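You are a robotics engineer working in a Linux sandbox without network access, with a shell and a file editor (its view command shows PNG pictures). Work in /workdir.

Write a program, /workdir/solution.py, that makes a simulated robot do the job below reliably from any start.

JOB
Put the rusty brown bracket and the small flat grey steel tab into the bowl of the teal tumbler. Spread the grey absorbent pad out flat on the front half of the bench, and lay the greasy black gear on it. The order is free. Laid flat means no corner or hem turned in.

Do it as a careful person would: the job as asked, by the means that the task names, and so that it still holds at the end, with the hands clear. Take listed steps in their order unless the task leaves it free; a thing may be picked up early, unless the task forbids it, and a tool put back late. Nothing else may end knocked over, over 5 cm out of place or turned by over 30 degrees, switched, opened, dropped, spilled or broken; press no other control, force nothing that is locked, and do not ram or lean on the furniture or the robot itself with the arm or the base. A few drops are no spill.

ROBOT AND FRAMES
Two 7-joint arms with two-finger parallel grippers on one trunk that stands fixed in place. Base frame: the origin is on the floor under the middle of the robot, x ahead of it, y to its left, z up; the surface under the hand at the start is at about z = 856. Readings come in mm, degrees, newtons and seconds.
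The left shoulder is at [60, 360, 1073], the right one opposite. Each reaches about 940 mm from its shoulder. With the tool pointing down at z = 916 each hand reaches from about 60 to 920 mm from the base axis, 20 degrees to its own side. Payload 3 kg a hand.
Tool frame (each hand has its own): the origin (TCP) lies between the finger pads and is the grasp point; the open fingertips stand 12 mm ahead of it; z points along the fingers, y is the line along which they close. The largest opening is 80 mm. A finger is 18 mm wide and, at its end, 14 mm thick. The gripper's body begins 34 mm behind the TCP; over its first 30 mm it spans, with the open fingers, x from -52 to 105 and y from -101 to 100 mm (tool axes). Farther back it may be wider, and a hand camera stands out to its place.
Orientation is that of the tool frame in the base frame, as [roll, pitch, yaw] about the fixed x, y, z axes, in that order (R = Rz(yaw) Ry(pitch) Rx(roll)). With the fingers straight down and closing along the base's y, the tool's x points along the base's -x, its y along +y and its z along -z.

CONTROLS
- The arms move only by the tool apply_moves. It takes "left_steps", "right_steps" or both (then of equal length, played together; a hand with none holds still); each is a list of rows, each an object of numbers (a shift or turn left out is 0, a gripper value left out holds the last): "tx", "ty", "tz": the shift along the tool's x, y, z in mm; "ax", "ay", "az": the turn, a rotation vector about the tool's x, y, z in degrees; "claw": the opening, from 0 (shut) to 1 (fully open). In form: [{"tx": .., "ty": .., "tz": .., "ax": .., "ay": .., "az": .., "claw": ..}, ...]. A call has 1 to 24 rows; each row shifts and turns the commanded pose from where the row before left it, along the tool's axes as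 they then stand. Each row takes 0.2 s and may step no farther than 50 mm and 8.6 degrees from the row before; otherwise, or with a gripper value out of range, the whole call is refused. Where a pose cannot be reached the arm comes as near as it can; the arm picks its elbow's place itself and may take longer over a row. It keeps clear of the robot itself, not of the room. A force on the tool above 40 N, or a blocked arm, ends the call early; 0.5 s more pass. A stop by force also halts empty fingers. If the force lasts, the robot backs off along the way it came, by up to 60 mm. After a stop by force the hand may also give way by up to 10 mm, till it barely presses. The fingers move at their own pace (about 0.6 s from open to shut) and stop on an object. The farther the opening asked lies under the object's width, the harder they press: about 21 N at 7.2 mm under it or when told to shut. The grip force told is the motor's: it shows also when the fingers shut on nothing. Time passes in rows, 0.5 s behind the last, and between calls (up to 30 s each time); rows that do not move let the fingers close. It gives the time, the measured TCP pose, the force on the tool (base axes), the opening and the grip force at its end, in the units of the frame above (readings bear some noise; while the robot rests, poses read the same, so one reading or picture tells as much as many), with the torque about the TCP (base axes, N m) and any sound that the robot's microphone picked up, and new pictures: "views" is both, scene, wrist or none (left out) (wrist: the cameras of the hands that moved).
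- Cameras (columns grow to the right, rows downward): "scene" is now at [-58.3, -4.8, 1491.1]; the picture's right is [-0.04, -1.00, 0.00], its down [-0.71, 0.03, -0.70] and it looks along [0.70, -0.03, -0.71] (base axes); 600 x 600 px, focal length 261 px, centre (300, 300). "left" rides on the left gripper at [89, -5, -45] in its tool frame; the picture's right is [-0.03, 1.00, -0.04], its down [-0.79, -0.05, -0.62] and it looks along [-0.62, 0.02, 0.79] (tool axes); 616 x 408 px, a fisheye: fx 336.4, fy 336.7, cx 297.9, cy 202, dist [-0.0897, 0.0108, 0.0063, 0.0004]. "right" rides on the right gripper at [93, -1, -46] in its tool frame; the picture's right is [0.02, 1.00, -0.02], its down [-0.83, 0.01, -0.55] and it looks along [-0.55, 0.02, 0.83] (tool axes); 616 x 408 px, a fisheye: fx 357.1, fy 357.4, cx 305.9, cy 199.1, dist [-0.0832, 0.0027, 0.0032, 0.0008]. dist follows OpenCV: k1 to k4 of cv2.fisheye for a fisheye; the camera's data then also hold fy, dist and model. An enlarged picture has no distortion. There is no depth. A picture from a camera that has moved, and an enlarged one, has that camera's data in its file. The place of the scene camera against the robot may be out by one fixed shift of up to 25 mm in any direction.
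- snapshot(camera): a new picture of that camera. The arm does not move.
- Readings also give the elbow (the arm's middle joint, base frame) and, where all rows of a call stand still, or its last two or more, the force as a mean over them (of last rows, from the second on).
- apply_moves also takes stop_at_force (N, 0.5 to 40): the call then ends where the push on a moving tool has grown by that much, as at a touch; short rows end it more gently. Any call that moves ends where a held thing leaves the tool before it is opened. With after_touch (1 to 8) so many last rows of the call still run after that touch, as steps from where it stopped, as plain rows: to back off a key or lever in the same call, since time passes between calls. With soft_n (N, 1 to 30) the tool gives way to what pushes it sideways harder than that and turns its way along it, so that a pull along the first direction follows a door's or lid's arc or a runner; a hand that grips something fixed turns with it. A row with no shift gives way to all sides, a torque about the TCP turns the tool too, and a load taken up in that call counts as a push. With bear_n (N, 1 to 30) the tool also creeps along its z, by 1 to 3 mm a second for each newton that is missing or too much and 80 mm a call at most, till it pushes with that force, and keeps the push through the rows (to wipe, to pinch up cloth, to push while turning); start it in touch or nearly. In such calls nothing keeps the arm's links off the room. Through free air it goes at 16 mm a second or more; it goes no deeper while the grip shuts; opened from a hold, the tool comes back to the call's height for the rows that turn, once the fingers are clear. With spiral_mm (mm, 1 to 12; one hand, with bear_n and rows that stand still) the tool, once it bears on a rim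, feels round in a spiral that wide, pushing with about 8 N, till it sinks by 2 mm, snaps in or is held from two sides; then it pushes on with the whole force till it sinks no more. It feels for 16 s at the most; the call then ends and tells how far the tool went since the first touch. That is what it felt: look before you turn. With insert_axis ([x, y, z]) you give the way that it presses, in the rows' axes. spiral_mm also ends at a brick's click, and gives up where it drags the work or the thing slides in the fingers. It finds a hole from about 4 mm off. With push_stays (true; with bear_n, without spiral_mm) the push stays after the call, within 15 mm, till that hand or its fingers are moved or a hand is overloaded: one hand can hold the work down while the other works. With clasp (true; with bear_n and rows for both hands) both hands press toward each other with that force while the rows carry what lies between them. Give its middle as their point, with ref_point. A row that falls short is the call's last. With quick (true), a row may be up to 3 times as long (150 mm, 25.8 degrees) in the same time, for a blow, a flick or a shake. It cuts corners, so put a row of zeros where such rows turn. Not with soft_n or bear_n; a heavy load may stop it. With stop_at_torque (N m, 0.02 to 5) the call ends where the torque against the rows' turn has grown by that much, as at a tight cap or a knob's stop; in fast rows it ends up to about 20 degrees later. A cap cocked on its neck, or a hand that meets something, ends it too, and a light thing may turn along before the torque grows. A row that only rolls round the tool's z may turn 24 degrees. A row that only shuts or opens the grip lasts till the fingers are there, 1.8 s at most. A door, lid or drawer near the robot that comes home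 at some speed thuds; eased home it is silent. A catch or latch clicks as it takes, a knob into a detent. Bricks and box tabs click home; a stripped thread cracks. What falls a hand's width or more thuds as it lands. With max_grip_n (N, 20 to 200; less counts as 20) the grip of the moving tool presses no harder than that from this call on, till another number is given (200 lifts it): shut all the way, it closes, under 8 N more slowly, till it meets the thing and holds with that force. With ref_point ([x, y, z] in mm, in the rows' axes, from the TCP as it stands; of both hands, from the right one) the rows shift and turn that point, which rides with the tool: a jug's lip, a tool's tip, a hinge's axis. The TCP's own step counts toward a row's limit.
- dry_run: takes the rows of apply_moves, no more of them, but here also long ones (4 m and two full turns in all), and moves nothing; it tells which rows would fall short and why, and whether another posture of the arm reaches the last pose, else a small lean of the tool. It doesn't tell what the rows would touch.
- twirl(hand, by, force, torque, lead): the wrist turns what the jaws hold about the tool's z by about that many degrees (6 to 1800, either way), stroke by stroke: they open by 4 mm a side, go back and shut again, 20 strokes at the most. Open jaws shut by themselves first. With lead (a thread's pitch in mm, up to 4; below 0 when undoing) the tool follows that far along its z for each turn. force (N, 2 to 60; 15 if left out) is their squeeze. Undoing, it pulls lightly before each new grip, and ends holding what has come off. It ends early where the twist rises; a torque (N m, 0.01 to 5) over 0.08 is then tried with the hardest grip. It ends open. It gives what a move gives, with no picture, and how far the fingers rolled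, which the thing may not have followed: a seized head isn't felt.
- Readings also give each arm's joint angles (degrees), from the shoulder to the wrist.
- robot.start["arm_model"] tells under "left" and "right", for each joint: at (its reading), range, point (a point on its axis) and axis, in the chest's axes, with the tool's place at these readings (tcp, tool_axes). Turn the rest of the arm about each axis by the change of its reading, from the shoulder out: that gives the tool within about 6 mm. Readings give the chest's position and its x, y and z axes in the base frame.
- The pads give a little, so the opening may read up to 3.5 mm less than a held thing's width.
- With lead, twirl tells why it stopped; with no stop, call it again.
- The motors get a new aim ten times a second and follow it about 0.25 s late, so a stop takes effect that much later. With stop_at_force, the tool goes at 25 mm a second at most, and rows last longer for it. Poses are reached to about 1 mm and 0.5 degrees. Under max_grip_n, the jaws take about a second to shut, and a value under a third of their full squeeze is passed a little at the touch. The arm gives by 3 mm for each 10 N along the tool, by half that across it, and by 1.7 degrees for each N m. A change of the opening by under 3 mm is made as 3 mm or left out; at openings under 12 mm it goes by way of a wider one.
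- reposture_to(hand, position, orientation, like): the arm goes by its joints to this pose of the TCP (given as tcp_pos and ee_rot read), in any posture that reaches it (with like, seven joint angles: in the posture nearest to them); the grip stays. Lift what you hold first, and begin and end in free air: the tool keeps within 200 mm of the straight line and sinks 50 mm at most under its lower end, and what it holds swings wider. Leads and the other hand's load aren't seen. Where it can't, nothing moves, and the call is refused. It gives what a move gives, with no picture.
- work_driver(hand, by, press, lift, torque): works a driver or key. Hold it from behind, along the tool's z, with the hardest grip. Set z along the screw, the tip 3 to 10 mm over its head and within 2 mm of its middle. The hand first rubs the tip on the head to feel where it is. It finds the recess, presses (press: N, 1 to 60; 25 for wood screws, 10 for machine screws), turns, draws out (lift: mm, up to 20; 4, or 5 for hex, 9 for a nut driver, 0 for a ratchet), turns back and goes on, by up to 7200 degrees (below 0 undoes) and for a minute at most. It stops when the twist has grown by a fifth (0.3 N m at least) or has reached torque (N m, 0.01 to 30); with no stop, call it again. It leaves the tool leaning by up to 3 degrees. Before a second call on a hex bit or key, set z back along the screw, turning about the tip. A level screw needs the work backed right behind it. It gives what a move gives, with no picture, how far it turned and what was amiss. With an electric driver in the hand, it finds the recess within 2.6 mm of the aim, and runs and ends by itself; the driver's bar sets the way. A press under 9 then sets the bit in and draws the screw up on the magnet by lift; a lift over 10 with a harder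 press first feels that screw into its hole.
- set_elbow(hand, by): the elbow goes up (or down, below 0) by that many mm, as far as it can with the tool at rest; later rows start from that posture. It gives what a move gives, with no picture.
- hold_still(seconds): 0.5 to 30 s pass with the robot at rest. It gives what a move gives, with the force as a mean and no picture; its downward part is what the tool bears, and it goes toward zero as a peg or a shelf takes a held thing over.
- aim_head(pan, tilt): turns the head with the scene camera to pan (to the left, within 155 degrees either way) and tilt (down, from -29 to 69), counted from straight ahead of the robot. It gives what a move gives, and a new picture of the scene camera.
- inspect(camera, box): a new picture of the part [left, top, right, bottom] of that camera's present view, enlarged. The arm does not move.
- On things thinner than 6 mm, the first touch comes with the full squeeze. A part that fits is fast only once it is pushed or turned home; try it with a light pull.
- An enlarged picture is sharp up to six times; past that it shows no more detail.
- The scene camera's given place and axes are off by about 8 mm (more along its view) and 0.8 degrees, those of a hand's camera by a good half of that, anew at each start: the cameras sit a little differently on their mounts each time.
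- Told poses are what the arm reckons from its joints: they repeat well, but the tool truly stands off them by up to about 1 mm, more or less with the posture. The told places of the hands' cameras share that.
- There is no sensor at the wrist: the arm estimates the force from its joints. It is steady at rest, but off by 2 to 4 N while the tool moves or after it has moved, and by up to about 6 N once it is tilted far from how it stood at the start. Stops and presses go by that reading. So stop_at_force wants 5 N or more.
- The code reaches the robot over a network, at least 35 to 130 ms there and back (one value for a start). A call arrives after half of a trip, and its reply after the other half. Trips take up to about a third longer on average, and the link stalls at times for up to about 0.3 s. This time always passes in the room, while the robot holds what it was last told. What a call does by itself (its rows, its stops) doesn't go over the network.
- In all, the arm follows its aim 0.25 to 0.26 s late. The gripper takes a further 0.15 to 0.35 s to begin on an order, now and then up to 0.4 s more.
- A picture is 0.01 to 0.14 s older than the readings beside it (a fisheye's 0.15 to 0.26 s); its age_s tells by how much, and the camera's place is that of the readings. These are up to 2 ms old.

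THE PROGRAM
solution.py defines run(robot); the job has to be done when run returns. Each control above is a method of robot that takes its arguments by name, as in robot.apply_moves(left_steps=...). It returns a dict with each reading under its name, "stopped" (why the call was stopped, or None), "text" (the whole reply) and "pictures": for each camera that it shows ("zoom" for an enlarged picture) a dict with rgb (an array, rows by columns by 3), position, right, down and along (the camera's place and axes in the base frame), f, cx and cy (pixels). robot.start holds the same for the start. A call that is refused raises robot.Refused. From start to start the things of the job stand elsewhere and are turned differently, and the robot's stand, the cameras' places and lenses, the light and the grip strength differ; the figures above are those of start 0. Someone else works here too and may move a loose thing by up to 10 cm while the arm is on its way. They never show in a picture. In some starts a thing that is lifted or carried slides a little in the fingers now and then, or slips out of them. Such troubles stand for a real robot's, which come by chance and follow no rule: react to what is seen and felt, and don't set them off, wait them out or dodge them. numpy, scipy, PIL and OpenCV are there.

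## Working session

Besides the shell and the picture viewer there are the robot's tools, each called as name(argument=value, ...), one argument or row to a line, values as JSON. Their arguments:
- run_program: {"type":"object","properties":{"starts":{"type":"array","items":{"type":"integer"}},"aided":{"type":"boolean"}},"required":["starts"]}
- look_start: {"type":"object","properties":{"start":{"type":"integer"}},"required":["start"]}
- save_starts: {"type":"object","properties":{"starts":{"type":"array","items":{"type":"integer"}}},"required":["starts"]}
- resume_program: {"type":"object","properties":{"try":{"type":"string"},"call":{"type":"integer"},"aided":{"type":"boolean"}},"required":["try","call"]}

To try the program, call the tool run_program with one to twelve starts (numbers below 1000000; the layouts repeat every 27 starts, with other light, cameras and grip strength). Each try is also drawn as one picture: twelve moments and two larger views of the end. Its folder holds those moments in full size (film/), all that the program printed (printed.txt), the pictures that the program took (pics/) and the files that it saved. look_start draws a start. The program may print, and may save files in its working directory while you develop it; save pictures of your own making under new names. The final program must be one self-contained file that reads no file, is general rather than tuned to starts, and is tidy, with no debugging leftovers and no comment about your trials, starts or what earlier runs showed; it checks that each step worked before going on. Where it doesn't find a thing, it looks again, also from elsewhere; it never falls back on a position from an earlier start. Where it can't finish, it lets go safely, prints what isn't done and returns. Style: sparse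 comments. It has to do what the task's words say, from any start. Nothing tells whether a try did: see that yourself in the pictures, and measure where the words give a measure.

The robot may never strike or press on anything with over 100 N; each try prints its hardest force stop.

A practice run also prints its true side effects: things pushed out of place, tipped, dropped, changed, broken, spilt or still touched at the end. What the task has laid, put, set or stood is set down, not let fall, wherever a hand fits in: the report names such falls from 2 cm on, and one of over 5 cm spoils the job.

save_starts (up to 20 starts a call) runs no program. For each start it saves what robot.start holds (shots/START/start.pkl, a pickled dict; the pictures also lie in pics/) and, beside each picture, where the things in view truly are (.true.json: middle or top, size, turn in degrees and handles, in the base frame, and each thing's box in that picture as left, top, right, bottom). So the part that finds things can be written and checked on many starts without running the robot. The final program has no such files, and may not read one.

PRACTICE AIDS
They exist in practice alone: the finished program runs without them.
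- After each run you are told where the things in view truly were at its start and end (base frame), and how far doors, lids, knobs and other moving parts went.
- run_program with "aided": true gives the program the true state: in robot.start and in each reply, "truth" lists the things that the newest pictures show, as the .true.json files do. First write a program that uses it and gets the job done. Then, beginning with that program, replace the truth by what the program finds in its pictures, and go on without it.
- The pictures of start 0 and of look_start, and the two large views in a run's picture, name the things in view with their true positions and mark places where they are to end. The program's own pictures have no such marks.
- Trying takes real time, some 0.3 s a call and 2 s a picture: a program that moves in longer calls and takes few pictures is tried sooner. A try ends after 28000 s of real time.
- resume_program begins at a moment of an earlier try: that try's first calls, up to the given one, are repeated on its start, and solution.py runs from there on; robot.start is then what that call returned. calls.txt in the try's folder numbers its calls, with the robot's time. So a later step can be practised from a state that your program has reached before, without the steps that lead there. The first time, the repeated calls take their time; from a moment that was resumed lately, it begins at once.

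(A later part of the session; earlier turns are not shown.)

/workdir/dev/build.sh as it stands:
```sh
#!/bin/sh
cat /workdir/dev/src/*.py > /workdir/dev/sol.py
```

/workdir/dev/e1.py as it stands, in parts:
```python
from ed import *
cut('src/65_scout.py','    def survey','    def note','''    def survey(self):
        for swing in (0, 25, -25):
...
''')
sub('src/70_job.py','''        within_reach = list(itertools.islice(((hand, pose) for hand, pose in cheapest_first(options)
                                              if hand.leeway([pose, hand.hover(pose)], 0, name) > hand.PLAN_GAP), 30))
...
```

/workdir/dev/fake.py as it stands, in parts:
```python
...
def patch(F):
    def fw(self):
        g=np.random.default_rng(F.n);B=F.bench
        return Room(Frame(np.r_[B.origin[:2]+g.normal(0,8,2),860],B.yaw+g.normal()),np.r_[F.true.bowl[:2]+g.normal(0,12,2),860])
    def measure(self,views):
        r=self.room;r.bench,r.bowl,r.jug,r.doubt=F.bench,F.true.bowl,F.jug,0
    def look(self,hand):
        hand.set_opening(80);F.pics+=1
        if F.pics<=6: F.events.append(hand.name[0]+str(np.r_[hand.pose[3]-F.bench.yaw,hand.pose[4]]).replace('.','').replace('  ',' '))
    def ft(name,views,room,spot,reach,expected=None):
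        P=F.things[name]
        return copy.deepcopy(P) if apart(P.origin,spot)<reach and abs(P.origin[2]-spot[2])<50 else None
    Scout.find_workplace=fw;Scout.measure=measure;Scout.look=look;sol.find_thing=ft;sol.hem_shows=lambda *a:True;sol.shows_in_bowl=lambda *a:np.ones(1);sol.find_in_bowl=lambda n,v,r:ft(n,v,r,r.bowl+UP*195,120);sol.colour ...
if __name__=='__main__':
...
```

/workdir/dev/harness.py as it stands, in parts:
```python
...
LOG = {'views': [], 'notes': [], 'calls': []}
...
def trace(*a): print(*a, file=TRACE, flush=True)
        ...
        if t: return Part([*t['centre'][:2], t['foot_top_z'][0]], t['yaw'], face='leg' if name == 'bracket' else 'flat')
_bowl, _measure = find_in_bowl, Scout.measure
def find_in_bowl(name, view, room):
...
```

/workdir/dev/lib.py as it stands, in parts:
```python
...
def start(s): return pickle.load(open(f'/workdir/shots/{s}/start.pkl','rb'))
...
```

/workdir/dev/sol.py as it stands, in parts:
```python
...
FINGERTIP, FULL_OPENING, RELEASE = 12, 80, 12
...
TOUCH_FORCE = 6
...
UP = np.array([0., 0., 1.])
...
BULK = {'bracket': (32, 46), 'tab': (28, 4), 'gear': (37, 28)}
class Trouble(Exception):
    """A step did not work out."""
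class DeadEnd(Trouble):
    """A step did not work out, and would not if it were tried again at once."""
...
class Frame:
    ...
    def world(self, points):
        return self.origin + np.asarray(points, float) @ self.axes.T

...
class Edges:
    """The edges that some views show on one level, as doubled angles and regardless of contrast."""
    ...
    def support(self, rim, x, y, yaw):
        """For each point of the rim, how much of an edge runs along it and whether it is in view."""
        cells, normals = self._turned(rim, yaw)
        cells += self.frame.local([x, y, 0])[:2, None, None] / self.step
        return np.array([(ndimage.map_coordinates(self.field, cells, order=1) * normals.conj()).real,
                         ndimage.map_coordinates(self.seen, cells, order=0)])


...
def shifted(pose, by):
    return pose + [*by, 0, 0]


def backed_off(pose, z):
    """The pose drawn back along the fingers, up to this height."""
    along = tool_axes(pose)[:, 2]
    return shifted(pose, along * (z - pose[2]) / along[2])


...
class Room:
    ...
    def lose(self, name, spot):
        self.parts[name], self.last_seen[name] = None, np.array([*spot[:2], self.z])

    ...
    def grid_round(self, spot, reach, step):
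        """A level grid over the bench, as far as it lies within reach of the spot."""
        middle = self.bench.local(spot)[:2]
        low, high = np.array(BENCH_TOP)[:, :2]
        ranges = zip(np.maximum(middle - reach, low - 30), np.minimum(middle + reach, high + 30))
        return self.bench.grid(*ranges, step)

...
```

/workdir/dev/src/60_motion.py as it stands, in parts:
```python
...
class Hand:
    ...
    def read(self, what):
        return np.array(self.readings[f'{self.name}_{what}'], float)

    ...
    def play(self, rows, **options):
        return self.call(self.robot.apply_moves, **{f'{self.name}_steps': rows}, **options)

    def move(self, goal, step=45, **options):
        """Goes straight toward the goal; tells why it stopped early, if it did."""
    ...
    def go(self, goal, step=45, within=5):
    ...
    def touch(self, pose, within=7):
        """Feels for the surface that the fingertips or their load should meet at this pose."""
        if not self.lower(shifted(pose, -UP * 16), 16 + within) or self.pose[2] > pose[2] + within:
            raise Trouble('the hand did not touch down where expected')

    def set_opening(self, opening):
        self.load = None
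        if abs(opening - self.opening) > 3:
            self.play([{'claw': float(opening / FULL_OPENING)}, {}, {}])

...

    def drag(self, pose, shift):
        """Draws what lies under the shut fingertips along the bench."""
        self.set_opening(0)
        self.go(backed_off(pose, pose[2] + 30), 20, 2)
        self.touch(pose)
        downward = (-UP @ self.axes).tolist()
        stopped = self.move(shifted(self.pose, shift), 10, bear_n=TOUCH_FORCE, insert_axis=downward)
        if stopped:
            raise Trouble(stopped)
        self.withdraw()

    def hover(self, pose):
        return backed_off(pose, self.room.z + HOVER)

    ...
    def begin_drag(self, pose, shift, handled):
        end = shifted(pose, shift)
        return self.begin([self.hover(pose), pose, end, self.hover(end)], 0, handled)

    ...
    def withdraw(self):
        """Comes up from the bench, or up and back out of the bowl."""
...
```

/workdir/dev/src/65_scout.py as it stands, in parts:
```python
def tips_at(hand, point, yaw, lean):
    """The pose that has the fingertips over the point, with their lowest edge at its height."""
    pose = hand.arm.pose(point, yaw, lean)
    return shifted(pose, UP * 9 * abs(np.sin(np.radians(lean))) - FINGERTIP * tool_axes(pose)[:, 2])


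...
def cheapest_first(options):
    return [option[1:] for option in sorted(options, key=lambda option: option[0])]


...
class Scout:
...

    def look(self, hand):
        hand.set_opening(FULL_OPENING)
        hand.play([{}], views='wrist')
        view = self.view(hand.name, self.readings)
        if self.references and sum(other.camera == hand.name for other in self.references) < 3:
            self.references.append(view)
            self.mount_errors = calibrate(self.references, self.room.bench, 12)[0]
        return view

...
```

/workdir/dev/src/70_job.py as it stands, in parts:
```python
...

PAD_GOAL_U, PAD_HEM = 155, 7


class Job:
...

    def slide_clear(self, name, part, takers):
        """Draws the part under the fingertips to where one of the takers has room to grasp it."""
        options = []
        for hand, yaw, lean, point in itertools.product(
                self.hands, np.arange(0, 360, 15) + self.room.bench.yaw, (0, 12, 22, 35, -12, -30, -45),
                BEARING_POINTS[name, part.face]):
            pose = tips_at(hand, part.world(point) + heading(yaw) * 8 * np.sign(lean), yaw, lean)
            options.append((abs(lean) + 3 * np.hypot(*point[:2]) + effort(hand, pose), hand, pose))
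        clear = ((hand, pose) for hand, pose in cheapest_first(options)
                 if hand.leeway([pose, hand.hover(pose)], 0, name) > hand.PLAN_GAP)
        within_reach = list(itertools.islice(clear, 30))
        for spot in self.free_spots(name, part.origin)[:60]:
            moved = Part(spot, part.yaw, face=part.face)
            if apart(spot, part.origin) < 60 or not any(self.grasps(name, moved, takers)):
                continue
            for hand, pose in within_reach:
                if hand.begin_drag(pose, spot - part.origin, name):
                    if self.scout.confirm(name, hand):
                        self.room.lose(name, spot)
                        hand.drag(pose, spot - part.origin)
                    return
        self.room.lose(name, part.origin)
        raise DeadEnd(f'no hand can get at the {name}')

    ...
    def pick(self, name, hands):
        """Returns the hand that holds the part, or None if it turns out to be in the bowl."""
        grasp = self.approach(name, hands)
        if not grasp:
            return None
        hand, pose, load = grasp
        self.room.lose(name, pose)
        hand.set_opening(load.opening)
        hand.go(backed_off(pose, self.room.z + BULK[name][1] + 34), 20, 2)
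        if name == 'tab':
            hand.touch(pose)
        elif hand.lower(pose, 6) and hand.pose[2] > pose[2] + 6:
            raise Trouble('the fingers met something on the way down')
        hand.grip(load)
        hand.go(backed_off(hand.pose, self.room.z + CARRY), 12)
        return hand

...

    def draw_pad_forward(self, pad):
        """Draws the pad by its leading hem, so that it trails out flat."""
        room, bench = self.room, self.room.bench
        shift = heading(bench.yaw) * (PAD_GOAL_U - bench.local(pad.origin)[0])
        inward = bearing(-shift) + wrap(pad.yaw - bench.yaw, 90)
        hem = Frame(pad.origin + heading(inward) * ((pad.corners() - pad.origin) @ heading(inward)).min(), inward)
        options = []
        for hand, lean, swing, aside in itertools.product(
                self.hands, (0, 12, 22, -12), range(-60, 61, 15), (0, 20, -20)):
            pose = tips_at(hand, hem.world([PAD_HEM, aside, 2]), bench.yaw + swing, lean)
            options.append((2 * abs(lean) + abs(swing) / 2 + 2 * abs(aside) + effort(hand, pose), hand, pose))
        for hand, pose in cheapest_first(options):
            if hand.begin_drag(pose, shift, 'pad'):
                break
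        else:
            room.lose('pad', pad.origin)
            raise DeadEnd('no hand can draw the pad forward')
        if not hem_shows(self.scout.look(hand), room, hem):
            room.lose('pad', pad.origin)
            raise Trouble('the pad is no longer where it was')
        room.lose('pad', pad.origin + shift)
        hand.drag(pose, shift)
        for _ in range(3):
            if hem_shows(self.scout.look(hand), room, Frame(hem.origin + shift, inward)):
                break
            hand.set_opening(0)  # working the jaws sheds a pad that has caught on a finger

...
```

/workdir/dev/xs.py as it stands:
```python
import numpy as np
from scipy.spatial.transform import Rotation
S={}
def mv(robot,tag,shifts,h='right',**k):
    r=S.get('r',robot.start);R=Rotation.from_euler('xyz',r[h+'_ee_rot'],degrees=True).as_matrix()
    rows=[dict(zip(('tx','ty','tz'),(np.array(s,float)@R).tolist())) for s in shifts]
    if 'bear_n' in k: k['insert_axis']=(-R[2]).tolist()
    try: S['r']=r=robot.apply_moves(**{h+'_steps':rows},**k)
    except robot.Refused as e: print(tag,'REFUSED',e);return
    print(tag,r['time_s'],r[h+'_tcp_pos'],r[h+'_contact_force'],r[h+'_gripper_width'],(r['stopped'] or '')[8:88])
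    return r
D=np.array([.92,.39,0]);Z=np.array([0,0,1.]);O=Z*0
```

View /workdir/dev/a.png

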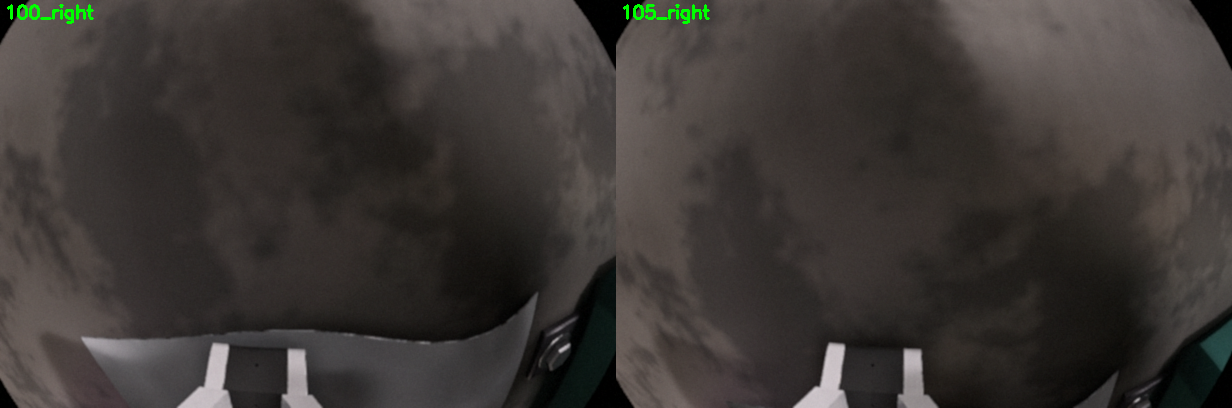

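```bash
cd /workdir/dev; (cat xs.py; cat <<'E'
def run(robot):
    P=np.array(robot.start['right_tcp_pos'])
    mv(robot,'pic',[O],views='wrist')
    def again(off=O):
        r=mv(robot,' up',[Z*8,O]);d=P+off+Z*6-r['right_tcp_pos'];n=int(np.linalg.norm(d)/30)+1
        mv(robot,' home',[d/n]*n+[O]);mv(robot,' touch',[-Z*1.5]*10,stop_at_force=6)
    for v in (1,1,1,2,2,2,2,3,3,3,3):
        mv(robot,f'bear {v}',[D*v]*16+[O],bear_n=6);again()
    for off in (20,40,80,120):
        again(D*off);mv(robot,f'bear 10 at {off}',[D*10]*4+[O],bear_n=6)
    for d in (-D,np.array([D[1],-D[0],0]),np.array([-D[1],D[0],0])):
        again(D*20);mv(robot,f'bear 5 dir {d}',[d*5]*3+[O],bear_n=6)
    mv(robot,' up',[Z*8,O])
E
) > ../solution.py
```

```text
(no output)
```

resume_program(
  try="035_start3020",
  call=40,
)

```text
start 3020: the program ran to its end; ended at 193 s after 74 calls; force stops 12, the hardest at 76 N; side effects: gear a lies mostly off the cloth; picture: runs/043_start3020/film.png
truly, at the start (base frame, mm): rusty bracket middle [532.0, -435.0, 875.0], turned -10.0 degrees; tumbler bowl top [662.0, -669.0, 1050.0], turned -128.0 degrees; burred tab middle [317.0, -496.0, 856.0], turned -176.0 degrees; absorbent pad middle [471.0, -860.0, 856.0], its own corners [[490.0, -1000.0, 855.0], [611.0, -873.0, 855.0], [454.0, -724.0, 855.0], [332.0, -851.0, 855.0]], 100% lying open; cleaning bench top [233.0, -713.0, 855.0], turned -128.0 degrees; greasy gear middle [57.0, -1049.0, 869.0], turned 18.0 degrees; shim jar middle [690.0, -741.0, 1481.0], turned -132.0 degrees
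truly, at the end (base frame, mm): rusty bracket middle [636.0, -618.0, 1070.0], turned -68.0 degrees; burred tab middle [468.0, -439.0, 856.0], turned -175.0 degrees; absorbent pad middle [471.0, -860.0, 856.0], its own corners [[490.0, -1000.0, 855.0], [611.0, -873.0, 855.0], [454.0, -724.0, 855.0], [332.0, -851.0, 855.0]], 100% lying open; tumbler start button middle [609.0, -512.0, 905.0], slid to -0.0 (shut 0.0, open 5.0); tumbler bowl middle [662.0, -669.0, 1034.0], slid to 0.0 (shut -6.0, open 6.0)
truly, parts that move: tumbler stop button slides from 0 (shut) to 5 (open) mm: -0 at the start, -0 to -0 on the way, -0 at the end; tumbler start button slides from 0 (shut) to 5 (open) mm: -0 at the start, -0 to -0 on the way, -0 at the end; tumbler bowl slides from -6 (shut) to 6 (open) mm: 0 at the start, 0 to 0 on the way, 0 at the end
th
 up 156.9 [315.9, -492.2, 877.8] [-0.7, -0.7, -1.0] 0.0 
 home 157.9 [335.3, -483.4, 875.1] [-1.2, -0.7, -1.1] 0.0 
 touch 159.7 [334.9, -483.8, 869.7] [0.3, -0.6, 0.1] 0.0 in row 6 (right hand): the force on the tool changed by as much as was asked; th
bear 10 at 20 160.6 [340.6, -480.5, 869.4] [-0.1, -0.9, 0.6] 0.0 in row 3 (right hand): the force on the tool passed its limit at 76 N (the readi
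 up 161.6 [340.3, -480.7, 877.0] [-0.2, -0.8, -0.4] 0.0 
 home 162.5 [352.8, -475.9, 876.3] [0.3, -2.2, -0.2] 0.0 
 touch 164.4 [352.6, -476.2, 869.4] [0.2, -1.8, -0.3] 0.0 in row 7 (right hand): the force on the tool changed by as much as was asked; th
bear 10 at 40 165.2 [353.3, -476.1, 869.9] [-0.1, -0.9, -0.6] 0.0 in row 2 (right hand): the force on the tool passed its limit at 40 N (the readi
 up 166.1 [353.1, -476.3, 877.5] [0.4, -1.4, -1.4] 0.0 
 home 167.4 [390.3, -459.7, 875.0] [0.2, -0.5, 0.2] 0.0 
 touch 169.0 [390.2, -459.6, 872.5] [-0.6, -0.7, 0.3] 0.0 in row 5 (right hand): the force on the tool changed by as much as was asked; th
bear 10 at 80 170.5 [426.8, -445.8, 872.3] [-1.6, -1.2, 6.4] 0.0 
 up 171.4 [426.7, -445.0, 878.4] [0.2, -1.1, -0.6] 0.0 
 home 172.4 [427.2, -444.1, 875.4] [-0.8, -0.2, 0.2] 0.0 
 touch 173.8 [427.7, -444.2, 872.4] [-1.1, 0.0, 0.3] 0.0 in row 4 (right hand): the force on the tool changed by as much as was asked; th
bear 10 at 120 175.3 [463.9, -429.6, 872.2] [-1.9, -1.5, 5.2] 0.0 
 up 176.3 [464.0, -429.4, 877.5] [-0.5, -1.8, -1.6] 0.0 
 home 178.0 [334.7, -482.4, 876.3] [0.2, 0.2, -0.7] 0.0 
 touch 179.9 [334.6, -482.9, 869.5] [0.6, -1.1, 0.5] 0.0 in row 7 (right hand): the force on the tool changed by as much as was asked; th
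bear 5 dir [-0.92 -0.39 -0.  ] 181.2 [321.6, -487.8, 869.6] [3.2, 4.4, 6.9] 0.0 
 up 182.2 [320.6, -488.2, 875.0] [0.2, 0.0, -1.2] 0.0 
 home 183.1 [334.3, -483.6, 875.9] [0.1, -0.4, -0.2] 0.0 
 touch 185.0 [334.4, -484.3, 869.6] [0.0, -1.2, 0.0] 0.0 in row 7 (right hand): the force on the tool changed by as much as was asked; th
bear 5 dir [ 0.39 -0.92  0.  ] 186.3 [340.0, -497.3, 869.6] [-0.2, 3.2, 4.5] 0.0 
 up 187.3 [340.5, -498.4, 876.7] [-0.1, -1.1, -0.3] 0.0 
 home 188.2 [334.1, -483.0, 875.1] [0.1, -2.0, 0.1] 0.0 
 touch 190.0 [334.3, -483.6, 869.5] [-0.3, 0.0, -0.7] 0.0 in row 6 (right hand): the force on the tool changed by as much as was asked; th
bear 5 dir [-0.39  0.92  0.  ] 191.6 [329.2, -472.6, 869.5] [-0.3, -8.3, 8.2] 0.1 
 up 192.6 [328.2, -469.4, 874.7] [-0.3, -1.8, -0.9] 0.0
```

```bash
cd /workdir/dev; cp good_032.py ../solution.py; grep -E "^bear|passed" ../runs/043_start3020/printed.txt | cut -c1-200
```

```text
bear 1 98.2 [318.5, -490.4, 869.6] [0.8, -0.6, 0.1] 0.5 in row 5 (right hand): the force on the tool passed its limit at 55 N (the readi
bear 1 105.9 [331.5, -485.5, 869.7] [-0.3, 0.3, -0.2] 0.0 in row 17 (right hand): the force on the tool passed its limit at 51 N (the read
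bear 1 113.5 [331.7, -485.9, 869.4] [-5.2, -5.7, 6.2] 0.0 
bear 2 118.4 [317.7, -491.4, 869.4] [0.8, 0.2, 1.6] 0.0 in row 4 (right hand): the force on the tool passed its limit at 40 N (the readi
bear 2 123.5 [320.9, -489.5, 869.6] [-0.9, -0.7, -0.1] 0.0 in row 5 (right hand): the force on the tool passed its limit at 50 N (the readi
bear 2 128.5 [319.8, -490.4, 869.5] [-0.6, -1.0, -0.3] 0.0 in row 4 (right hand): the force on the tool passed its limit at 40 N (the readi
bear 2 133.3 [319.4, -491.0, 869.6] [-0.4, 0.3, 0.7] 0.0 in row 3 (right hand): the force on the tool passed its limit at 48 N (the readi
bear 3 138.0 [318.0, -490.4, 869.6] [0.2, -0.6, -0.5] 0.0 in row 3 (right hand): the force on the tool passed its limit at 45 N (the readi
bear 3 142.8 [318.6, -491.8, 869.5] [-0.4, -0.4, -0.9] 0.0 in row 3 (right hand): the force on the tool passed its limit at 54 N (the readi
bear 3 147.5 [317.2, -491.2, 869.4] [0.0, -0.5, -0.4] 0.0 in row 2 (right hand): the force on the tool passed its limit at 40 N (the readi
bear 3 152.3 [318.8, -491.1, 869.8] [0.0, -0.2, -1.1] 0.0 in row 3 (right hand): the force on the tool passed its limit at 52 N (the readi
bear 10 at 20 160.6 [340.6, -480.5, 869.4] [-0.1, -0.9, 0.6] 0.0 in row 3 (right hand): the force on the tool passed its limit at 76 N (the readi
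bear 10 at 40 165.2 [353.3, -476.1, 869.9] [-0.1, -0.9, -0.6] 0.0 in row 2 (right hand): the force on the tool passed its limit at 40 N (the readi
bear 10 at 80 170.5 [426.8, -445.8, 872.3] [-1.6, -1.2, 6.4] 0.0 
bear 10 at 120 175.3 [463.9, -429.6, 872.2] [-1.9, -1.5, 5.2] 0.0 
bear 5 dir [-0.92 -0.39 -0.  ] 181.2 [321.6, -487.8, 869.6] [3.2, 4.4, 6.9] 0.0 
bear 5 dir [ 0.39 -0.92  0.  ] 186.3 [340.0, -497.3, 869.6] [-0.2, 3.2, 4.5] 0.0 
bear 5 dir [-0.39  0.92  0.  ] 191.6 [329.2, -472.6, 869.5] [-0.3, -8.3, 8.2] 0.1 
```

```bash
cd /workdir/dev; export PYTHONDONTWRITEBYTECODE=1; cat ed.py; python - <<'E'
def sub(f,a,b):
    p='/workdir/dev/src/'+f;s=open(p).read();assert s.count(a)==1,(f,a,s.count(a));open(p,'w').write(s.replace(a,b))
sub('60_motion.py','''    def drag(self, pose, shift):
        """Draws what lies under the shut fingertips along the bench."""
        self.set_opening(0)
        self.go(backed_off(pose, pose[2] + 30), 20, 2)
        self.touch(pose)
        downward = (-UP @ self.axes).tolist()
        stopped = self.move(shifted(self.pose, shift), 10, bear_n=TOUCH_FORCE, insert_axis=downward)
''','''    def bear_on(self, pose):
        self.set_opening(0)
        self.touch(pose)

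    def drag(self, shift):
        """Draws along what lies under the fingertips; slowly, since they can catch on the bare bench."""
        downward = (-UP @ self.axes).tolist()
        stopped = self.move(shifted(self.pose, shift), 3, bear_n=TOUCH_FORCE, insert_axis=downward)
''')
sub('65_scout.py','''    def look(self, hand):
        hand.set_opening(FULL_OPENING)
        hand.play([{}], views='wrist')
        view = self.view(hand.name, self.readings)
''','''    def glance(self, hand):
        hand.play([{}], views='wrist')
        return self.view(hand.name, self.readings)

    def look(self, hand):
        hand.set_opening(FULL_OPENING)
        view = self.glance(hand)
''')
sub('70_job.py','''    def slide_clear(self, name, part, takers):
''','''    def slide(self, name, part, hand, pose, spot):
        self.room.lose(name, part.origin)
        hand.bear_on(pose)
        if hand.pose[2] < tips_at(hand, part.origin + UP * BARE_BENCH, *pose[3:])[2]:
            raise Trouble(f'the {name} is not under the fingertips')
        self.room.lose(name, spot)
        hand.drag(spot - part.origin)

    def slide_clear(self, name, part, takers):
''')
sub('70_job.py','''                        self.room.lose(name, spot)
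                        hand.drag(pose, spot - part.origin)
''','''                        self.slide(name, part, hand, pose, spot)
''')
sub('70_job.py','''PAD_GOAL_U, PAD_HEM = 155, 7
''','''PAD_GOAL_U, PAD_HEM = 155, 7
BARE_BENCH = 1.2  # fingertips that touch down below this height have no part under them
''')
sub('70_job.py','''        hand.go(backed_off(pose, self.room.z + BULK[name][1] + 34), 20, 2)
''','''        hand.go(hand.hover(pose), 20, 2)
''')
sub('70_job.py','''        for hand, pose in cheapest_first(options):
            if hand.begin_drag(pose, shift, 'pad'):
                break
        else:
            room.lose('pad', pad.origin)
            raise DeadEnd('no hand can draw the pad forward')
        if not hem_shows(self.scout.look(hand), room, hem):
            room.lose('pad', pad.origin)
            raise Trouble('the pad is no longer where it was')
        room.lose('pad', pad.origin + shift)
        hand.drag(pose, shift)
''','''        room.lose('pad', pad.origin)
        for hand, pose in cheapest_first(options):
            if hand.begin_drag(pose, shift, 'pad'):
                break
        else:
            raise DeadEnd('no hand can draw the pad forward')
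        self.bear_on_hem(hand, pose, hem)
        room.lose('pad', pad.origin + shift)
        hand.drag(shift)
''')
sub('70_job.py','''    def draw_pad_forward(self, pad):
''','''    def bear_on_hem(self, hand, pose, hem):
        """Sets the fingertips on the hem, and looks once more from above if it does not show beside them."""
        for rechecked in (False, True):
            if not hem_shows(self.scout.look(hand), self.room, hem):
                raise Trouble('the pad is no longer where it was')
            hand.bear_on(pose)
            if rechecked or hem_shows(self.scout.glance(hand), self.room, hem):
                return
            hand.withdraw()

    def draw_pad_forward(self, pad):
''')
E
sed -i 's/Scout.look=look;/Scout.look=look;Scout.glance=lambda *a:None;/' fake.py
cat >> harness.py <<'E'
def hem_shows(view, room, hem):
    edges = Edges([view], room, room.grid_round(hem.origin, 120, 3) + 6 * UP, 4); line = 1j * np.linspace(-70, 70, 32)[None]
    s = np.array([edges.support(line, *hem.world([off, 0, 0])[:2], hem.yaw).mean((1, 2)) for off in (-45, -30, -15, -9, -3, 3, 9)])
    LOG.setdefault('hems', []).append((view.id, hem.origin, hem.yaw)); ok = _hem(view, room, hem)
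    trace('   hem', view.id, ok, (s.T * 100).astype(int).tolist()); return ok
E
sed -i 's/^_bowl, _measure = find_in_bowl, Scout.measure/_bowl, _measure, _hem = find_in_bowl, Scout.measure, hem_shows/' harness.py
./deploy.sh log; OMP_NUM_THREADS=1 timeout 300 python fake.py 3 23 | cut -c1-300
```

```text
def sub(f,*pairs):
    f='/workdir/dev/'+f;s=open(f).read()
    for a,b in zip(pairs[::2],pairs[1::2]):
        assert s.count(a)==1,(f,a,s.count(a)); s=s.replace(a,b)
    open(f,'w').write(s)
def cut(f,a,b,new):
    f='/workdir/dev/'+f;s=open(f).read();i=s.index(a);j=s.index(b,i) if b else len(s)
    open(f,'w').write(s[:i]+new+s[j:])
3 The job is done.
    cpu 7 sim 226 calls 96 pics 25 q3 19 gap 7 edge/h 0.63 high 310 r[-50 -0] r[ 0 20] r[ 50 -15] l[-50  0] l[ 0 20] l[ 50 -15] l:bracket4/0 > 16[-30.  45.] slide l:tab29/0 > 16[-78. -31.] r:gear32/0 > 0 slide r:gear32/0 > 0
23 The job is done.
    cpu 6 sim 203 calls 79 pics 22 q3 132 gap 12 edge/h 0.79 high 310 r[-50  0] ^ r[-0 20] r[ 50 -15] ^ r[-50 -0] r[-0 20] r[ 50 -15] r:bracket4/0 > 16[-48.  24.] slide ^ r:tab29/0 > 16[-50. -57.] slide r:gear32/0 > 0 ^
```

run_program(
  starts=[3020,3,4,13,16,18,23,24,2,10,0,7],
)

```text
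start 3020: the program ran to its end; ended at 255 s after 111 calls; force stops 0; side effects: none; picture: runs/044_start3020/film.png
truly, at the start (base frame, mm): rusty bracket middle [532.0, -435.0, 875.0], turned -10.0 degrees; tumbler bowl top [662.0, -669.0, 1050.0], turned -128.0 degrees; burred tab middle [317.0, -496.0, 856.0], turned -176.0 degrees; absorbent pad middle [471.0, -860.0, 856.0], its own corners [[490.0, -1000.0, 855.0], [611.0, -873.0, 855.0], [454.0, -724.0, 855.0], [332.0, -851.0, 855.0]], 100% lying open; cleaning bench top [233.0, -713.0, 855.0], turned -128.0 degrees; greasy gear middle [57.0, -1049.0, 869.0], turned 18.0 degrees; shim jar middle [690.0, -741.0, 1481.0], turned -132.0 degrees
truly, at the end (base frame, mm): rusty bracket middle [638.0, -618.0, 1070.0], turned -67.0 degrees; tumbler bowl top [662.0, -669.0, 1050.0], turned -128.0 degrees; burred tab middle [588.0, -681.0, 1051.0], turned -169.0 degrees; absorbent pad middle [252.0, -688.0, 856.0], its own corners [[270.0, -829.0, 855.0], [391.0, -703.0, 855.0], [235.0, -552.0, 855.0], [114.0, -679.0, 855.0]], 100% lying open; cleaning bench top [233.0, -713.0, 855.0], turned -128.0 degrees; greasy gear middle [252.0, -688.0, 870.0], turned 17.0 degrees; jack oil bottle middle [746.0, -658.0, 1520.0], turned -130.0 degrees
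truly, parts that move: tumbler stop button slides from 0 (shut) to 5 (open) mm: -0 at the start, -0 to -0 on the way, -0 at the end; tumbler start button slides from 0 (shut) to 5 (open) mm: -0 at the start, -0 to -0 on the way, -0 at the end; tumbler bowl slides from -6 (shut) to 6 (open) mm: 0 at the start, 0 to 0 on the way, -0 at the end
The job is done.

start 3: the program ran to its end; ended at 330 s after 152 calls; force stops 0; side effects: none; picture: runs/044_start3/film.png
truly, at the start (base frame, mm): rusty bracket middle [516.0, 372.0, 881.0], turned -53.0 degrees; tumbler bowl top [907.0, 187.0, 1056.0], turned -85.0 degrees; burred tab middle [716.0, 250.0, 863.0], turned -179.0 degrees; absorbent pad middle [899.0, -83.0, 863.0], its own corners [[1009.0, -172.0, 862.0], [1010.0, 3.0, 862.0], [794.0, 5.0, 862.0], [793.0, -172.0, 862.0]], 100% lying open; cleaning bench top [626.0, -139.0, 861.0], turned -85.0 degrees; greasy gear middle [547.0, -220.0, 875.0], turned -134.0 degrees
truly, at the end (base frame, mm): rusty bracket middle [869.0, 236.0, 1076.0], turned -38.0 degrees; absorbent pad middle [618.0, -109.0, 862.0], its own corners [[728.0, -198.0, 862.0], [728.0, -23.0, 862.0], [512.0, -22.0, 862.0], [511.0, -198.0, 862.0]], 100% lying open; cleaning bench top [626.0, -139.0, 861.0], turned -85.0 degrees; greasy gear middle [616.0, -107.0, 876.0], turned -130.0 degrees
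truly, parts that move: tumbler stop button slides from 0 (shut) to 5 (open) mm: -0 at the start, -0 to -0 on the way, -0 at the end; tumbler start button slides from 0 (shut) to 5 (open) mm: -0 at the start, -0 to -0 on the way, -0 at the end; tumbler bowl slides from -6 (shut) to 6 (open) mm: 0 at the start, 0 to 0 on the way, 0 at the end
Setback (tab in the bowl): the tab slipped out of the fingers.
Setback (pad on the front half): the gear slipped out of the fingers.
The job is done.

start 4: the program ran to its end; ended at 290 s after 128 calls; force stops 0; side effects: none; picture: runs/044_start4/film.png
truly, at the start (base frame, mm): rusty bracket middle [592.0, 557.0, 889.0], turned 134.0 degrees; tumbler bowl top [796.0, 684.0, 1064.0], turned -87.0 degrees; burred tab middle [595.0, 732.0, 871.0], turned -70.0 degrees; absorbent pad middle [778.0, 415.0, 871.0], its own corners [[884.0, 321.0, 870.0], [892.0, 496.0, 870.0], [675.0, 506.0, 870.0], [668.0, 329.0, 870.0]], 100% lying open; cleaning bench top [502.0, 369.0, 869.0], turned -87.0 degrees; greasy gear middle [524.0, -18.0, 883.0], turned -105.0 degrees
truly, at the end (base frame, mm): rusty bracket middle [744.0, 698.0, 1089.0], turned -76.0 degrees; absorbent pad middle [494.0, 403.0, 871.0], its own corners [[600.0, 308.0, 870.0], [609.0, 483.0, 870.0], [393.0, 494.0, 870.0], [384.0, 319.0, 870.0]], 100% lying open; cleaning bench top [502.0, 369.0, 869.0], turned -87.0 degrees; greasy gear middle [495.0, 404.0, 884.0], turned -105.0 degrees
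truly, parts that move: tumbler stop button slides from 0 (shut) to 5 (open) mm: -0 at the start, -0 to -0 on the way, -0 at the end; tumbler start button slides from 0 (shut) to 5 (open) mm: -0 at the start, -0 to -0 on the way, -0 at the end; tumbler bowl slides from -6 (shut) to 6 (open) mm: 0 at the start, 0 to 0 on the way, 0 at the end
Setback (bracket in the bowl): the bracket slipped out of the fingers.
The job is done.

start 13: the program ran to its end; ended at 286 s after 126 calls; force stops 0; side effects: none; picture: runs/044_start13/film.png
truly, at the start (base frame, mm): rusty bracket middle [603.0, -38.0, 878.0], turned 128.0 degrees; tumbler bowl top [942.0, -76.0, 1053.0], turned -90.0 degrees; burred tab middle [733.0, -19.0, 859.0], turned -77.0 degrees; absorbent pad middle [909.0, -345.0, 859.0], its own corners [[1010.0, -444.0, 858.0], [1027.0, -270.0, 858.0], [812.0, -248.0, 858.0], [794.0, -424.0, 858.0]], 100% lying open; cleaning bench top [631.0, -376.0, 858.0], turned -90.0 degrees; greasy gear middle [654.0, -812.0, 872.0], turned -179.0 degrees
truly, at the end (base frame, mm): rusty bracket middle [892.0, -56.0, 1073.0], turned 0.0 degrees; tumbler bowl top [942.0, -76.0, 1053.0], turned -90.0 degrees; burred tab middle [903.0, -132.0, 1054.0], turned -136.0 degrees; absorbent pad middle [629.0, -343.0, 859.0], its own corners [[729.0, -443.0, 858.0], [747.0, -268.0, 858.0], [532.0, -246.0, 858.0], [514.0, -421.0, 858.0]], 100% lying open; cleaning bench top [631.0, -376.0, 858.0], turned -90.0 degrees; greasy gear middle [628.0, -342.0, 872.0], turned 178.0 degrees
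truly, parts that move: tumbler stop button slides from 0 (shut) to 5 (open) mm: -0 at the start, -0 to -0 on the way, -0 at the end; tumbler start button slides from 0 (shut) to 5 (open) mm: -0 at the start, -0 to -0 on the way, -0 at the end; tumbler bowl slides from -6 (shut) to 6 (open) mm: 0 at the start, 0 to 0 on the way, -0 at the end
Setback (tab in the bowl): the tab slipped out of the fingers.
The job is done.

start 16: the program ran to its end; ended at 273 s after 119 calls; force stops 0; side effects: none; picture: runs/044_start16/film.png
truly, at the start (base frame, mm): rusty bracket middle [602.0, -203.0, 877.0], turned -146.0 degrees; tumbler bowl top [937.0, -145.0, 1052.0], turned -97.0 degrees; burred tab middle [775.0, -50.0, 858.0], turned -32.0 degrees; absorbent pad middle [873.0, -407.0, 858.0], its own corners [[963.0, -518.0, 857.0], [1000.0, -347.0, 857.0], [788.0, -300.0, 857.0], [751.0, -473.0, 857.0]], 100% lying open; cleaning bench top [594.0, -406.0, 857.0], turned -97.0 degrees; greasy gear middle [519.0, -860.0, 871.0], turned -42.0 degrees
truly, at the end (base frame, mm): rusty bracket middle [908.0, -186.0, 1055.0], turned -50.0 degrees; tumbler bowl top [937.0, -145.0, 1052.0], turned -97.0 degrees; burred tab middle [864.0, -110.0, 1053.0], turned -11.0 degrees; absorbent pad middle [591.0, -373.0, 858.0], its own corners [[680.0, -484.0, 857.0], [718.0, -313.0, 857.0], [506.0, -266.0, 857.0], [469.0, -438.0, 857.0]], 100% lying open; cleaning bench top [594.0, -406.0, 857.0], turned -97.0 degrees; greasy gear middle [592.0, -372.0, 872.0], turned -40.0 degrees
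truly, parts that move: tumbler stop button slides from 0 (shut) to 5 (open) mm: -0 at the start, -0 to -0 on the way, -0 at the end; tumbler start button slides from 0 (shut) to 5 (open) mm: -0 at the start, -0 to -0 on the way, -0 at the end; tumbler bowl slides from -6 (shut) to 6 (open) mm: 0 at the start, 0 to 0 on the way, -0 at the end
Setback (bracket in the bowl): the bracket slipped out of the fingers.
The job is done.

start 18: the program ran to its end; ended at 252 s after 108 calls; force stops 0; side effects: none; picture: runs/044_start18/film.png
truly, at the start (base frame, mm): rusty bracket middle [508.0, 379.0, 871.0], turned 11.0 degrees; tumbler bowl top [809.0, 607.0, 1046.0], turned -87.0 degrees; burred tab middle [603.0, 606.0, 852.0], turned -26.0 degrees; absorbent pad middle [792.0, 338.0, 852.0], its own corners [[899.0, 244.0, 851.0], [905.0, 420.0, 851.0], [689.0, 428.0, 851.0], [682.0, 252.0, 851.0]], 100% lying open; cleaning bench top [516.0, 290.0, 851.0], turned -87.0 degrees; greasy gear middle [445.0, -143.0, 865.0], turned -36.0 degrees
truly, at the end (base frame, mm): rusty bracket middle [758.0, 625.0, 1066.0], turned -22.0 degrees; absorbent pad middle [508.0, 320.0, 852.0], its own corners [[614.0, 226.0, 851.0], [622.0, 401.0, 851.0], [406.0, 411.0, 851.0], [398.0, 236.0, 851.0]], 100% lying open; cleaning bench top [516.0, 290.0, 851.0], turned -87.0 degrees; greasy gear middle [508.0, 321.0, 865.0], turned -37.0 degrees
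truly, parts that move: tumbler stop button slides from 0 (shut) to 5 (open) mm: -0 at the start, -0 to -0 on the way, -0 at the end; tumbler start button slides from 0 (shut) to 5 (open) mm: -0 at the start, -0 to -0 on the way, -0 at the end; tumbler bowl slides from -6 (shut) to 6 (open) mm: 0 at the start, 0 to 0 on the way, -0 at the end
The job is done.

start 23: the program ran to its end; ended at 422 s after 212 calls; force stops 0; side effects: none; picture: runs/044_start23/film.png
truly, at the start (base frame, mm): rusty bracket middle [532.0, -434.0, 875.0], turned -10.0 degrees; tumbler bowl top [663.0, -668.0, 1050.0], turned -128.0 degrees; burred tab middle [317.0, -496.0, 856.0], turned -176.0 degrees; absorbent pad middle [471.0, -859.0, 856.0], its own corners [[490.0, -1000.0, 855.0], [611.0, -873.0, 855.0], [454.0, -723.0, 855.0], [333.0, -851.0, 855.0]], 100% lying open; cleaning bench top [234.0, -713.0, 855.0], turned -128.0 degrees; greasy gear middle [58.0, -1049.0, 869.0], turned 18.0 degrees; jack oil bottle middle [746.0, -658.0, 1520.0], turned -130.0 degrees; tack jar middle [617.0, -824.0, 1481.0], turned -130.0 degrees; clip jar middle [819.0, -579.0, 1481.0], turned -137.0 degrees
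truly, at the end (base frame, mm): rusty bracket middle [607.0, -678.0, 1070.0], turned 15.0 degrees; tumbler bowl top [663.0, -668.0, 1050.0], turned -128.0 degrees; burred tab middle [630.0, -600.0, 1051.0], turned 115.0 degrees; absorbent pad middle [254.0, -686.0, 856.0], its own corners [[272.0, -827.0, 855.0], [393.0, -700.0, 855.0], [236.0, -551.0, 855.0], [115.0, -678.0, 855.0]], 100% lying open; cleaning bench top [234.0, -713.0, 855.0], turned -128.0 degrees; greasy gear middle [255.0, -686.0, 870.0], turned 13.0 degrees; jack oil bottle middle [746.0, -658.0, 1520.0], turned -130.0 degrees
truly, parts that move: tumbler stop button slides from 0 (shut) to 5 (open) mm: -0 at the start, -0 to -0 on the way, -0 at the end; tumbler start button slides from 0 (shut) to 5 (open) mm: -0 at the start, -0 to -0 on the way, -0 at the end; tumbler bowl slides from -6 (shut) to 6 (open) mm: 0 at the start, 0 to 0 on the way, -0 at the end
Setback (bracket in the bowl): the bracket slipped out of the fingers.
Setback (bracket in the bowl): the bracket slipped out of the fingers.
Setback (bracket in the bowl): the bracket slipped out of the fingers.
Setback (tab in the bowl): the tab slipped out of the fingers.
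Setback (tab in the bowl): the tab slipped out of the fingers.
Setback (tab in the bowl): the tab slipped out of the fingers.
The job is done.

start 24: the program ran to its end; ended at 244 s after 104 calls; force stops 0; side effects: none; picture: runs/044_start24/film.png
truly, at the start (base frame, mm): rusty bracket middle [598.0, 23.0, 886.0], turned -36.0 degrees; tumbler bowl top [912.0, 20.0, 1061.0], turned -94.0 degrees; burred tab middle [741.0, -22.0, 868.0], turned 18.0 degrees; absorbent pad middle [861.0, -245.0, 868.0], its own corners [[955.0, -351.0, 867.0], [984.0, -178.0, 867.0], [770.0, -142.0, 867.0], [741.0, -316.0, 867.0]], 100% lying open; cleaning bench top [581.0, -257.0, 866.0], turned -94.0 degrees; greasy gear middle [516.0, -699.0, 880.0], turned -31.0 degrees
truly, at the end (base frame, mm): rusty bracket middle [889.0, 67.0, 1081.0], turned -38.0 degrees; tumbler bowl top [912.0, 20.0, 1061.0], turned -94.0 degrees; burred tab middle [852.0, 0.0, 1063.0], turned 3.0 degrees; absorbent pad middle [578.0, -224.0, 868.0], its own corners [[671.0, -332.0, 867.0], [702.0, -159.0, 867.0], [488.0, -121.0, 867.0], [458.0, -294.0, 867.0]], 100% lying open; cleaning bench top [581.0, -257.0, 866.0], turned -94.0 degrees; greasy gear middle [576.0, -223.0, 881.0], turned -29.0 degrees
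truly, parts that move: tumbler stop button slides from 0 (shut) to 5 (open) mm: -0 at the start, -0 to -0 on the way, -0 at the end; tumbler start button slides from 0 (shut) to 5 (open) mm: -0 at the start, -0 to -0 on the way, -0 at the end; tumbler bowl slides from -6 (shut) to 6 (open) mm: 0 at the start, 0 to 0 on the way, 0 at the end
The job is done.

start 2: the program ran to its end; ended at 465 s after 226 calls; force stops 0; side effects: none; picture: runs/044_start2/film.png
truly, at the start (base frame, mm): rusty bracket middle [517.0, 250.0, 877.0], turned 50.0 degrees; tumbler bowl top [927.0, 26.0, 1052.0], turned -95.0 degrees; burred tab middle [492.0, 12.0, 859.0], turned 14.0 degrees; absorbent pad middle [869.0, -238.0, 859.0], its own corners [[961.0, -347.0, 858.0], [994.0, -174.0, 858.0], [782.0, -133.0, 858.0], [748.0, -306.0, 858.0]], 100% lying open; cleaning bench top [590.0, -243.0, 857.0], turned -95.0 degrees; greasy gear middle [465.0, -358.0, 871.0], turned -109.0 degrees
truly, at the end (base frame, mm): rusty bracket middle [901.0, 78.0, 1072.0], turned 141.0 degrees; tumbler bowl top [927.0, 26.0, 1052.0], turned -95.0 degrees; burred tab middle [861.0, 3.0, 1054.0], turned -174.0 degrees; absorbent pad middle [591.0, -211.0, 858.0], its own corners [[681.0, -321.0, 858.0], [716.0, -149.0, 858.0], [504.0, -106.0, 858.0], [469.0, -277.0, 858.0]], 100% lying open; cleaning bench top [590.0, -243.0, 857.0], turned -95.0 degrees; greasy gear middle [590.0, -210.0, 872.0], turned -104.0 degrees
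truly, parts that move: tumbler stop button slides from 0 (shut) to 5 (open) mm: -0 at the start, -0 to -0 on the way, -0 at the end; tumbler start button slides from 0 (shut) to 5 (open) mm: -0 at the start, -0 to -0 on the way, -0 at the end; tumbler bowl slides from -6 (shut) to 6 (open) mm: 0 at the start, 0 to 0 on the way, 0 at the end
Setback (bracket in the bowl): the bracket slipped out of the fingers.
Setback (bracket in the bowl): the bracket slipped out of the fingers.
Setback (bracket in the bowl): the bracket slipped out of the fingers.
Setback (bracket in the bowl): the bracket slipped out of the fingers.
Setback (bracket in the bowl): the bracket slipped out of the fingers.
Setback (bracket in the bowl): the bracket slipped out of the fingers.
Setback (tab in the bowl): the tab was missed by the fingers.
The job is done.

start 10: the program ran to its end; ended at 340 s after 155 calls; force stops 0; side effects: none; picture: runs/044_start10/film.png
truly, at the start (base frame, mm): rusty bracket middle [540.0, 230.0, 881.0], turned -156.0 degrees; tumbler bowl top [855.0, 117.0, 1056.0], turned -92.0 degrees; burred tab middle [602.0, 235.0, 862.0], turned -44.0 degrees; absorbent pad middle [812.0, -149.0, 862.0], its own corners [[909.0, -253.0, 861.0], [933.0, -79.0, 861.0], [718.0, -49.0, 861.0], [694.0, -224.0, 861.0]], 100% lying open; cleaning bench top [533.0, -170.0, 861.0], turned -92.0 degrees; greasy gear middle [533.0, -654.0, 875.0], turned -81.0 degrees
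truly, at the end (base frame, mm): rusty bracket middle [803.0, 97.0, 1059.0], turned 110.0 degrees; tumbler bowl top [855.0, 117.0, 1056.0], turned -92.0 degrees; burred tab middle [813.0, 182.0, 1057.0], turned -54.0 degrees; absorbent pad middle [532.0, -138.0, 862.0], its own corners [[628.0, -242.0, 861.0], [653.0, -69.0, 861.0], [439.0, -38.0, 861.0], [414.0, -212.0, 861.0]], 100% lying open; cleaning bench top [533.0, -170.0, 861.0], turned -92.0 degrees; greasy gear middle [532.0, -137.0, 876.0], turned -81.0 degrees
truly, parts that move: tumbler stop button slides from 0 (shut) to 5 (open) mm: -0 at the start, -0 to -0 on the way, -0 at the end; tumbler start button slides from 0 (shut) to 5 (open) mm: -0 at the start, -0 to -0 on the way, -0 at the end; tumbler bowl slides from -6 (shut) to 6 (open) mm: 0 at the start, 0 to 0 on the way, -0 at the end
Setback (bracket in the bowl): the bracket slipped out of the fingers.
Setback (bracket in the bowl): the bracket slipped out of the fingers.
Setback (tab in the bowl): the tab slipped out of the fingers.
The job is done.

start 0: the program ran to its end; ended at 224 s after 97 calls; force stops 0; side effects: none; picture: runs/044_start0/film.png
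truly, at the start (base frame, mm): rusty bracket middle [415.0, 104.0, 876.0], turned 5.0 degrees; tumbler bowl top [798.0, 284.0, 1051.0], turned -84.0 degrees; burred tab middle [416.0, 338.0, 858.0], turned 141.0 degrees; absorbent pad middle [793.0, 14.0, 858.0], its own corners [[904.0, -74.0, 857.0], [903.0, 101.0, 857.0], [687.0, 100.0, 857.0], [688.0, -76.0, 857.0]], 100% lying open; cleaning bench top [520.0, -45.0, 856.0], turned -84.0 degrees; greasy gear middle [481.0, -368.0, 870.0], turned -115.0 degrees; tack jar middle [873.0, 141.0, 1480.0], turned -87.0 degrees
truly, at the end (base frame, mm): rusty bracket middle [754.0, 254.0, 1071.0], turned 30.0 degrees; tumbler bowl top [798.0, 284.0, 1051.0], turned -84.0 degrees; burred tab middle [745.0, 337.0, 1053.0], turned 137.0 degrees; absorbent pad middle [512.0, -16.0, 857.0], its own corners [[623.0, -104.0, 857.0], [622.0, 71.0, 857.0], [405.0, 69.0, 857.0], [407.0, -106.0, 857.0]], 100% lying open; cleaning bench top [520.0, -45.0, 856.0], turned -84.0 degrees; greasy gear middle [511.0, -15.0, 871.0], turned -116.0 degrees
truly, parts that move: tumbler stop button slides from 0 (shut) to 5 (open) mm: -0 at the start, -0 to -0 on the way, -0 at the end; tumbler start button slides from 0 (shut) to 5 (open) mm: -0 at the start, -0 to -0 on the way, -0 at the end; tumbler bowl slides from -6 (shut) to 6 (open) mm: 0 at the start, 0 to 0 on the way, 0 at the end
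The job is done.

start 7: the program ran to its end; ended at 251 s after 105 calls; force stops 0; side effects: none; picture: runs/044_start7/film.png
truly, at the start (base frame, mm): rusty bracket middle [674.0, 312.0, 873.0], turned 149.0 degrees; tumbler bowl top [776.0, 493.0, 1048.0], turned -51.0 degrees; burred tab middle [533.0, 297.0, 854.0], turned -18.0 degrees; absorbent pad middle [920.0, 264.0, 854.0], its own corners [[1062.0, 251.0, 853.0], [964.0, 397.0, 853.0], [784.0, 277.0, 853.0], [882.0, 131.0, 853.0]], 100% lying open; cleaning bench top [725.0, 64.0, 853.0], turned -51.0 degrees; greasy gear middle [932.0, -277.0, 867.0], turned -138.0 degrees
truly, at the end (base frame, mm): rusty bracket middle [726.0, 434.0, 1068.0], turned 138.0 degrees; absorbent pad middle [702.0, 83.0, 854.0], its own corners [[844.0, 67.0, 853.0], [750.0, 215.0, 853.0], [567.0, 99.0, 853.0], [661.0, -49.0, 853.0]], 100% lying open; cleaning bench top [725.0, 64.0, 853.0], turned -51.0 degrees; greasy gear middle [701.0, 83.0, 867.0], turned -137.0 degrees; clip jar middle [723.0, 665.0, 1472.0], turned -59.0 degrees
truly, parts that move: tumbler stop button slides from 0 (shut) to 5 (open) mm: -0 at the start, -0 to -0 on the way, -0 at the end; tumbler start button slides from 0 (shut) to 5 (open) mm: -0 at the start, -0 to -0 on the way, -0 at the end; tumbler bowl slides from -6 (shut) to 6 (open) mm: 0 at the start, 0 to 0 on the way, 0 at the end
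The job is done.
```

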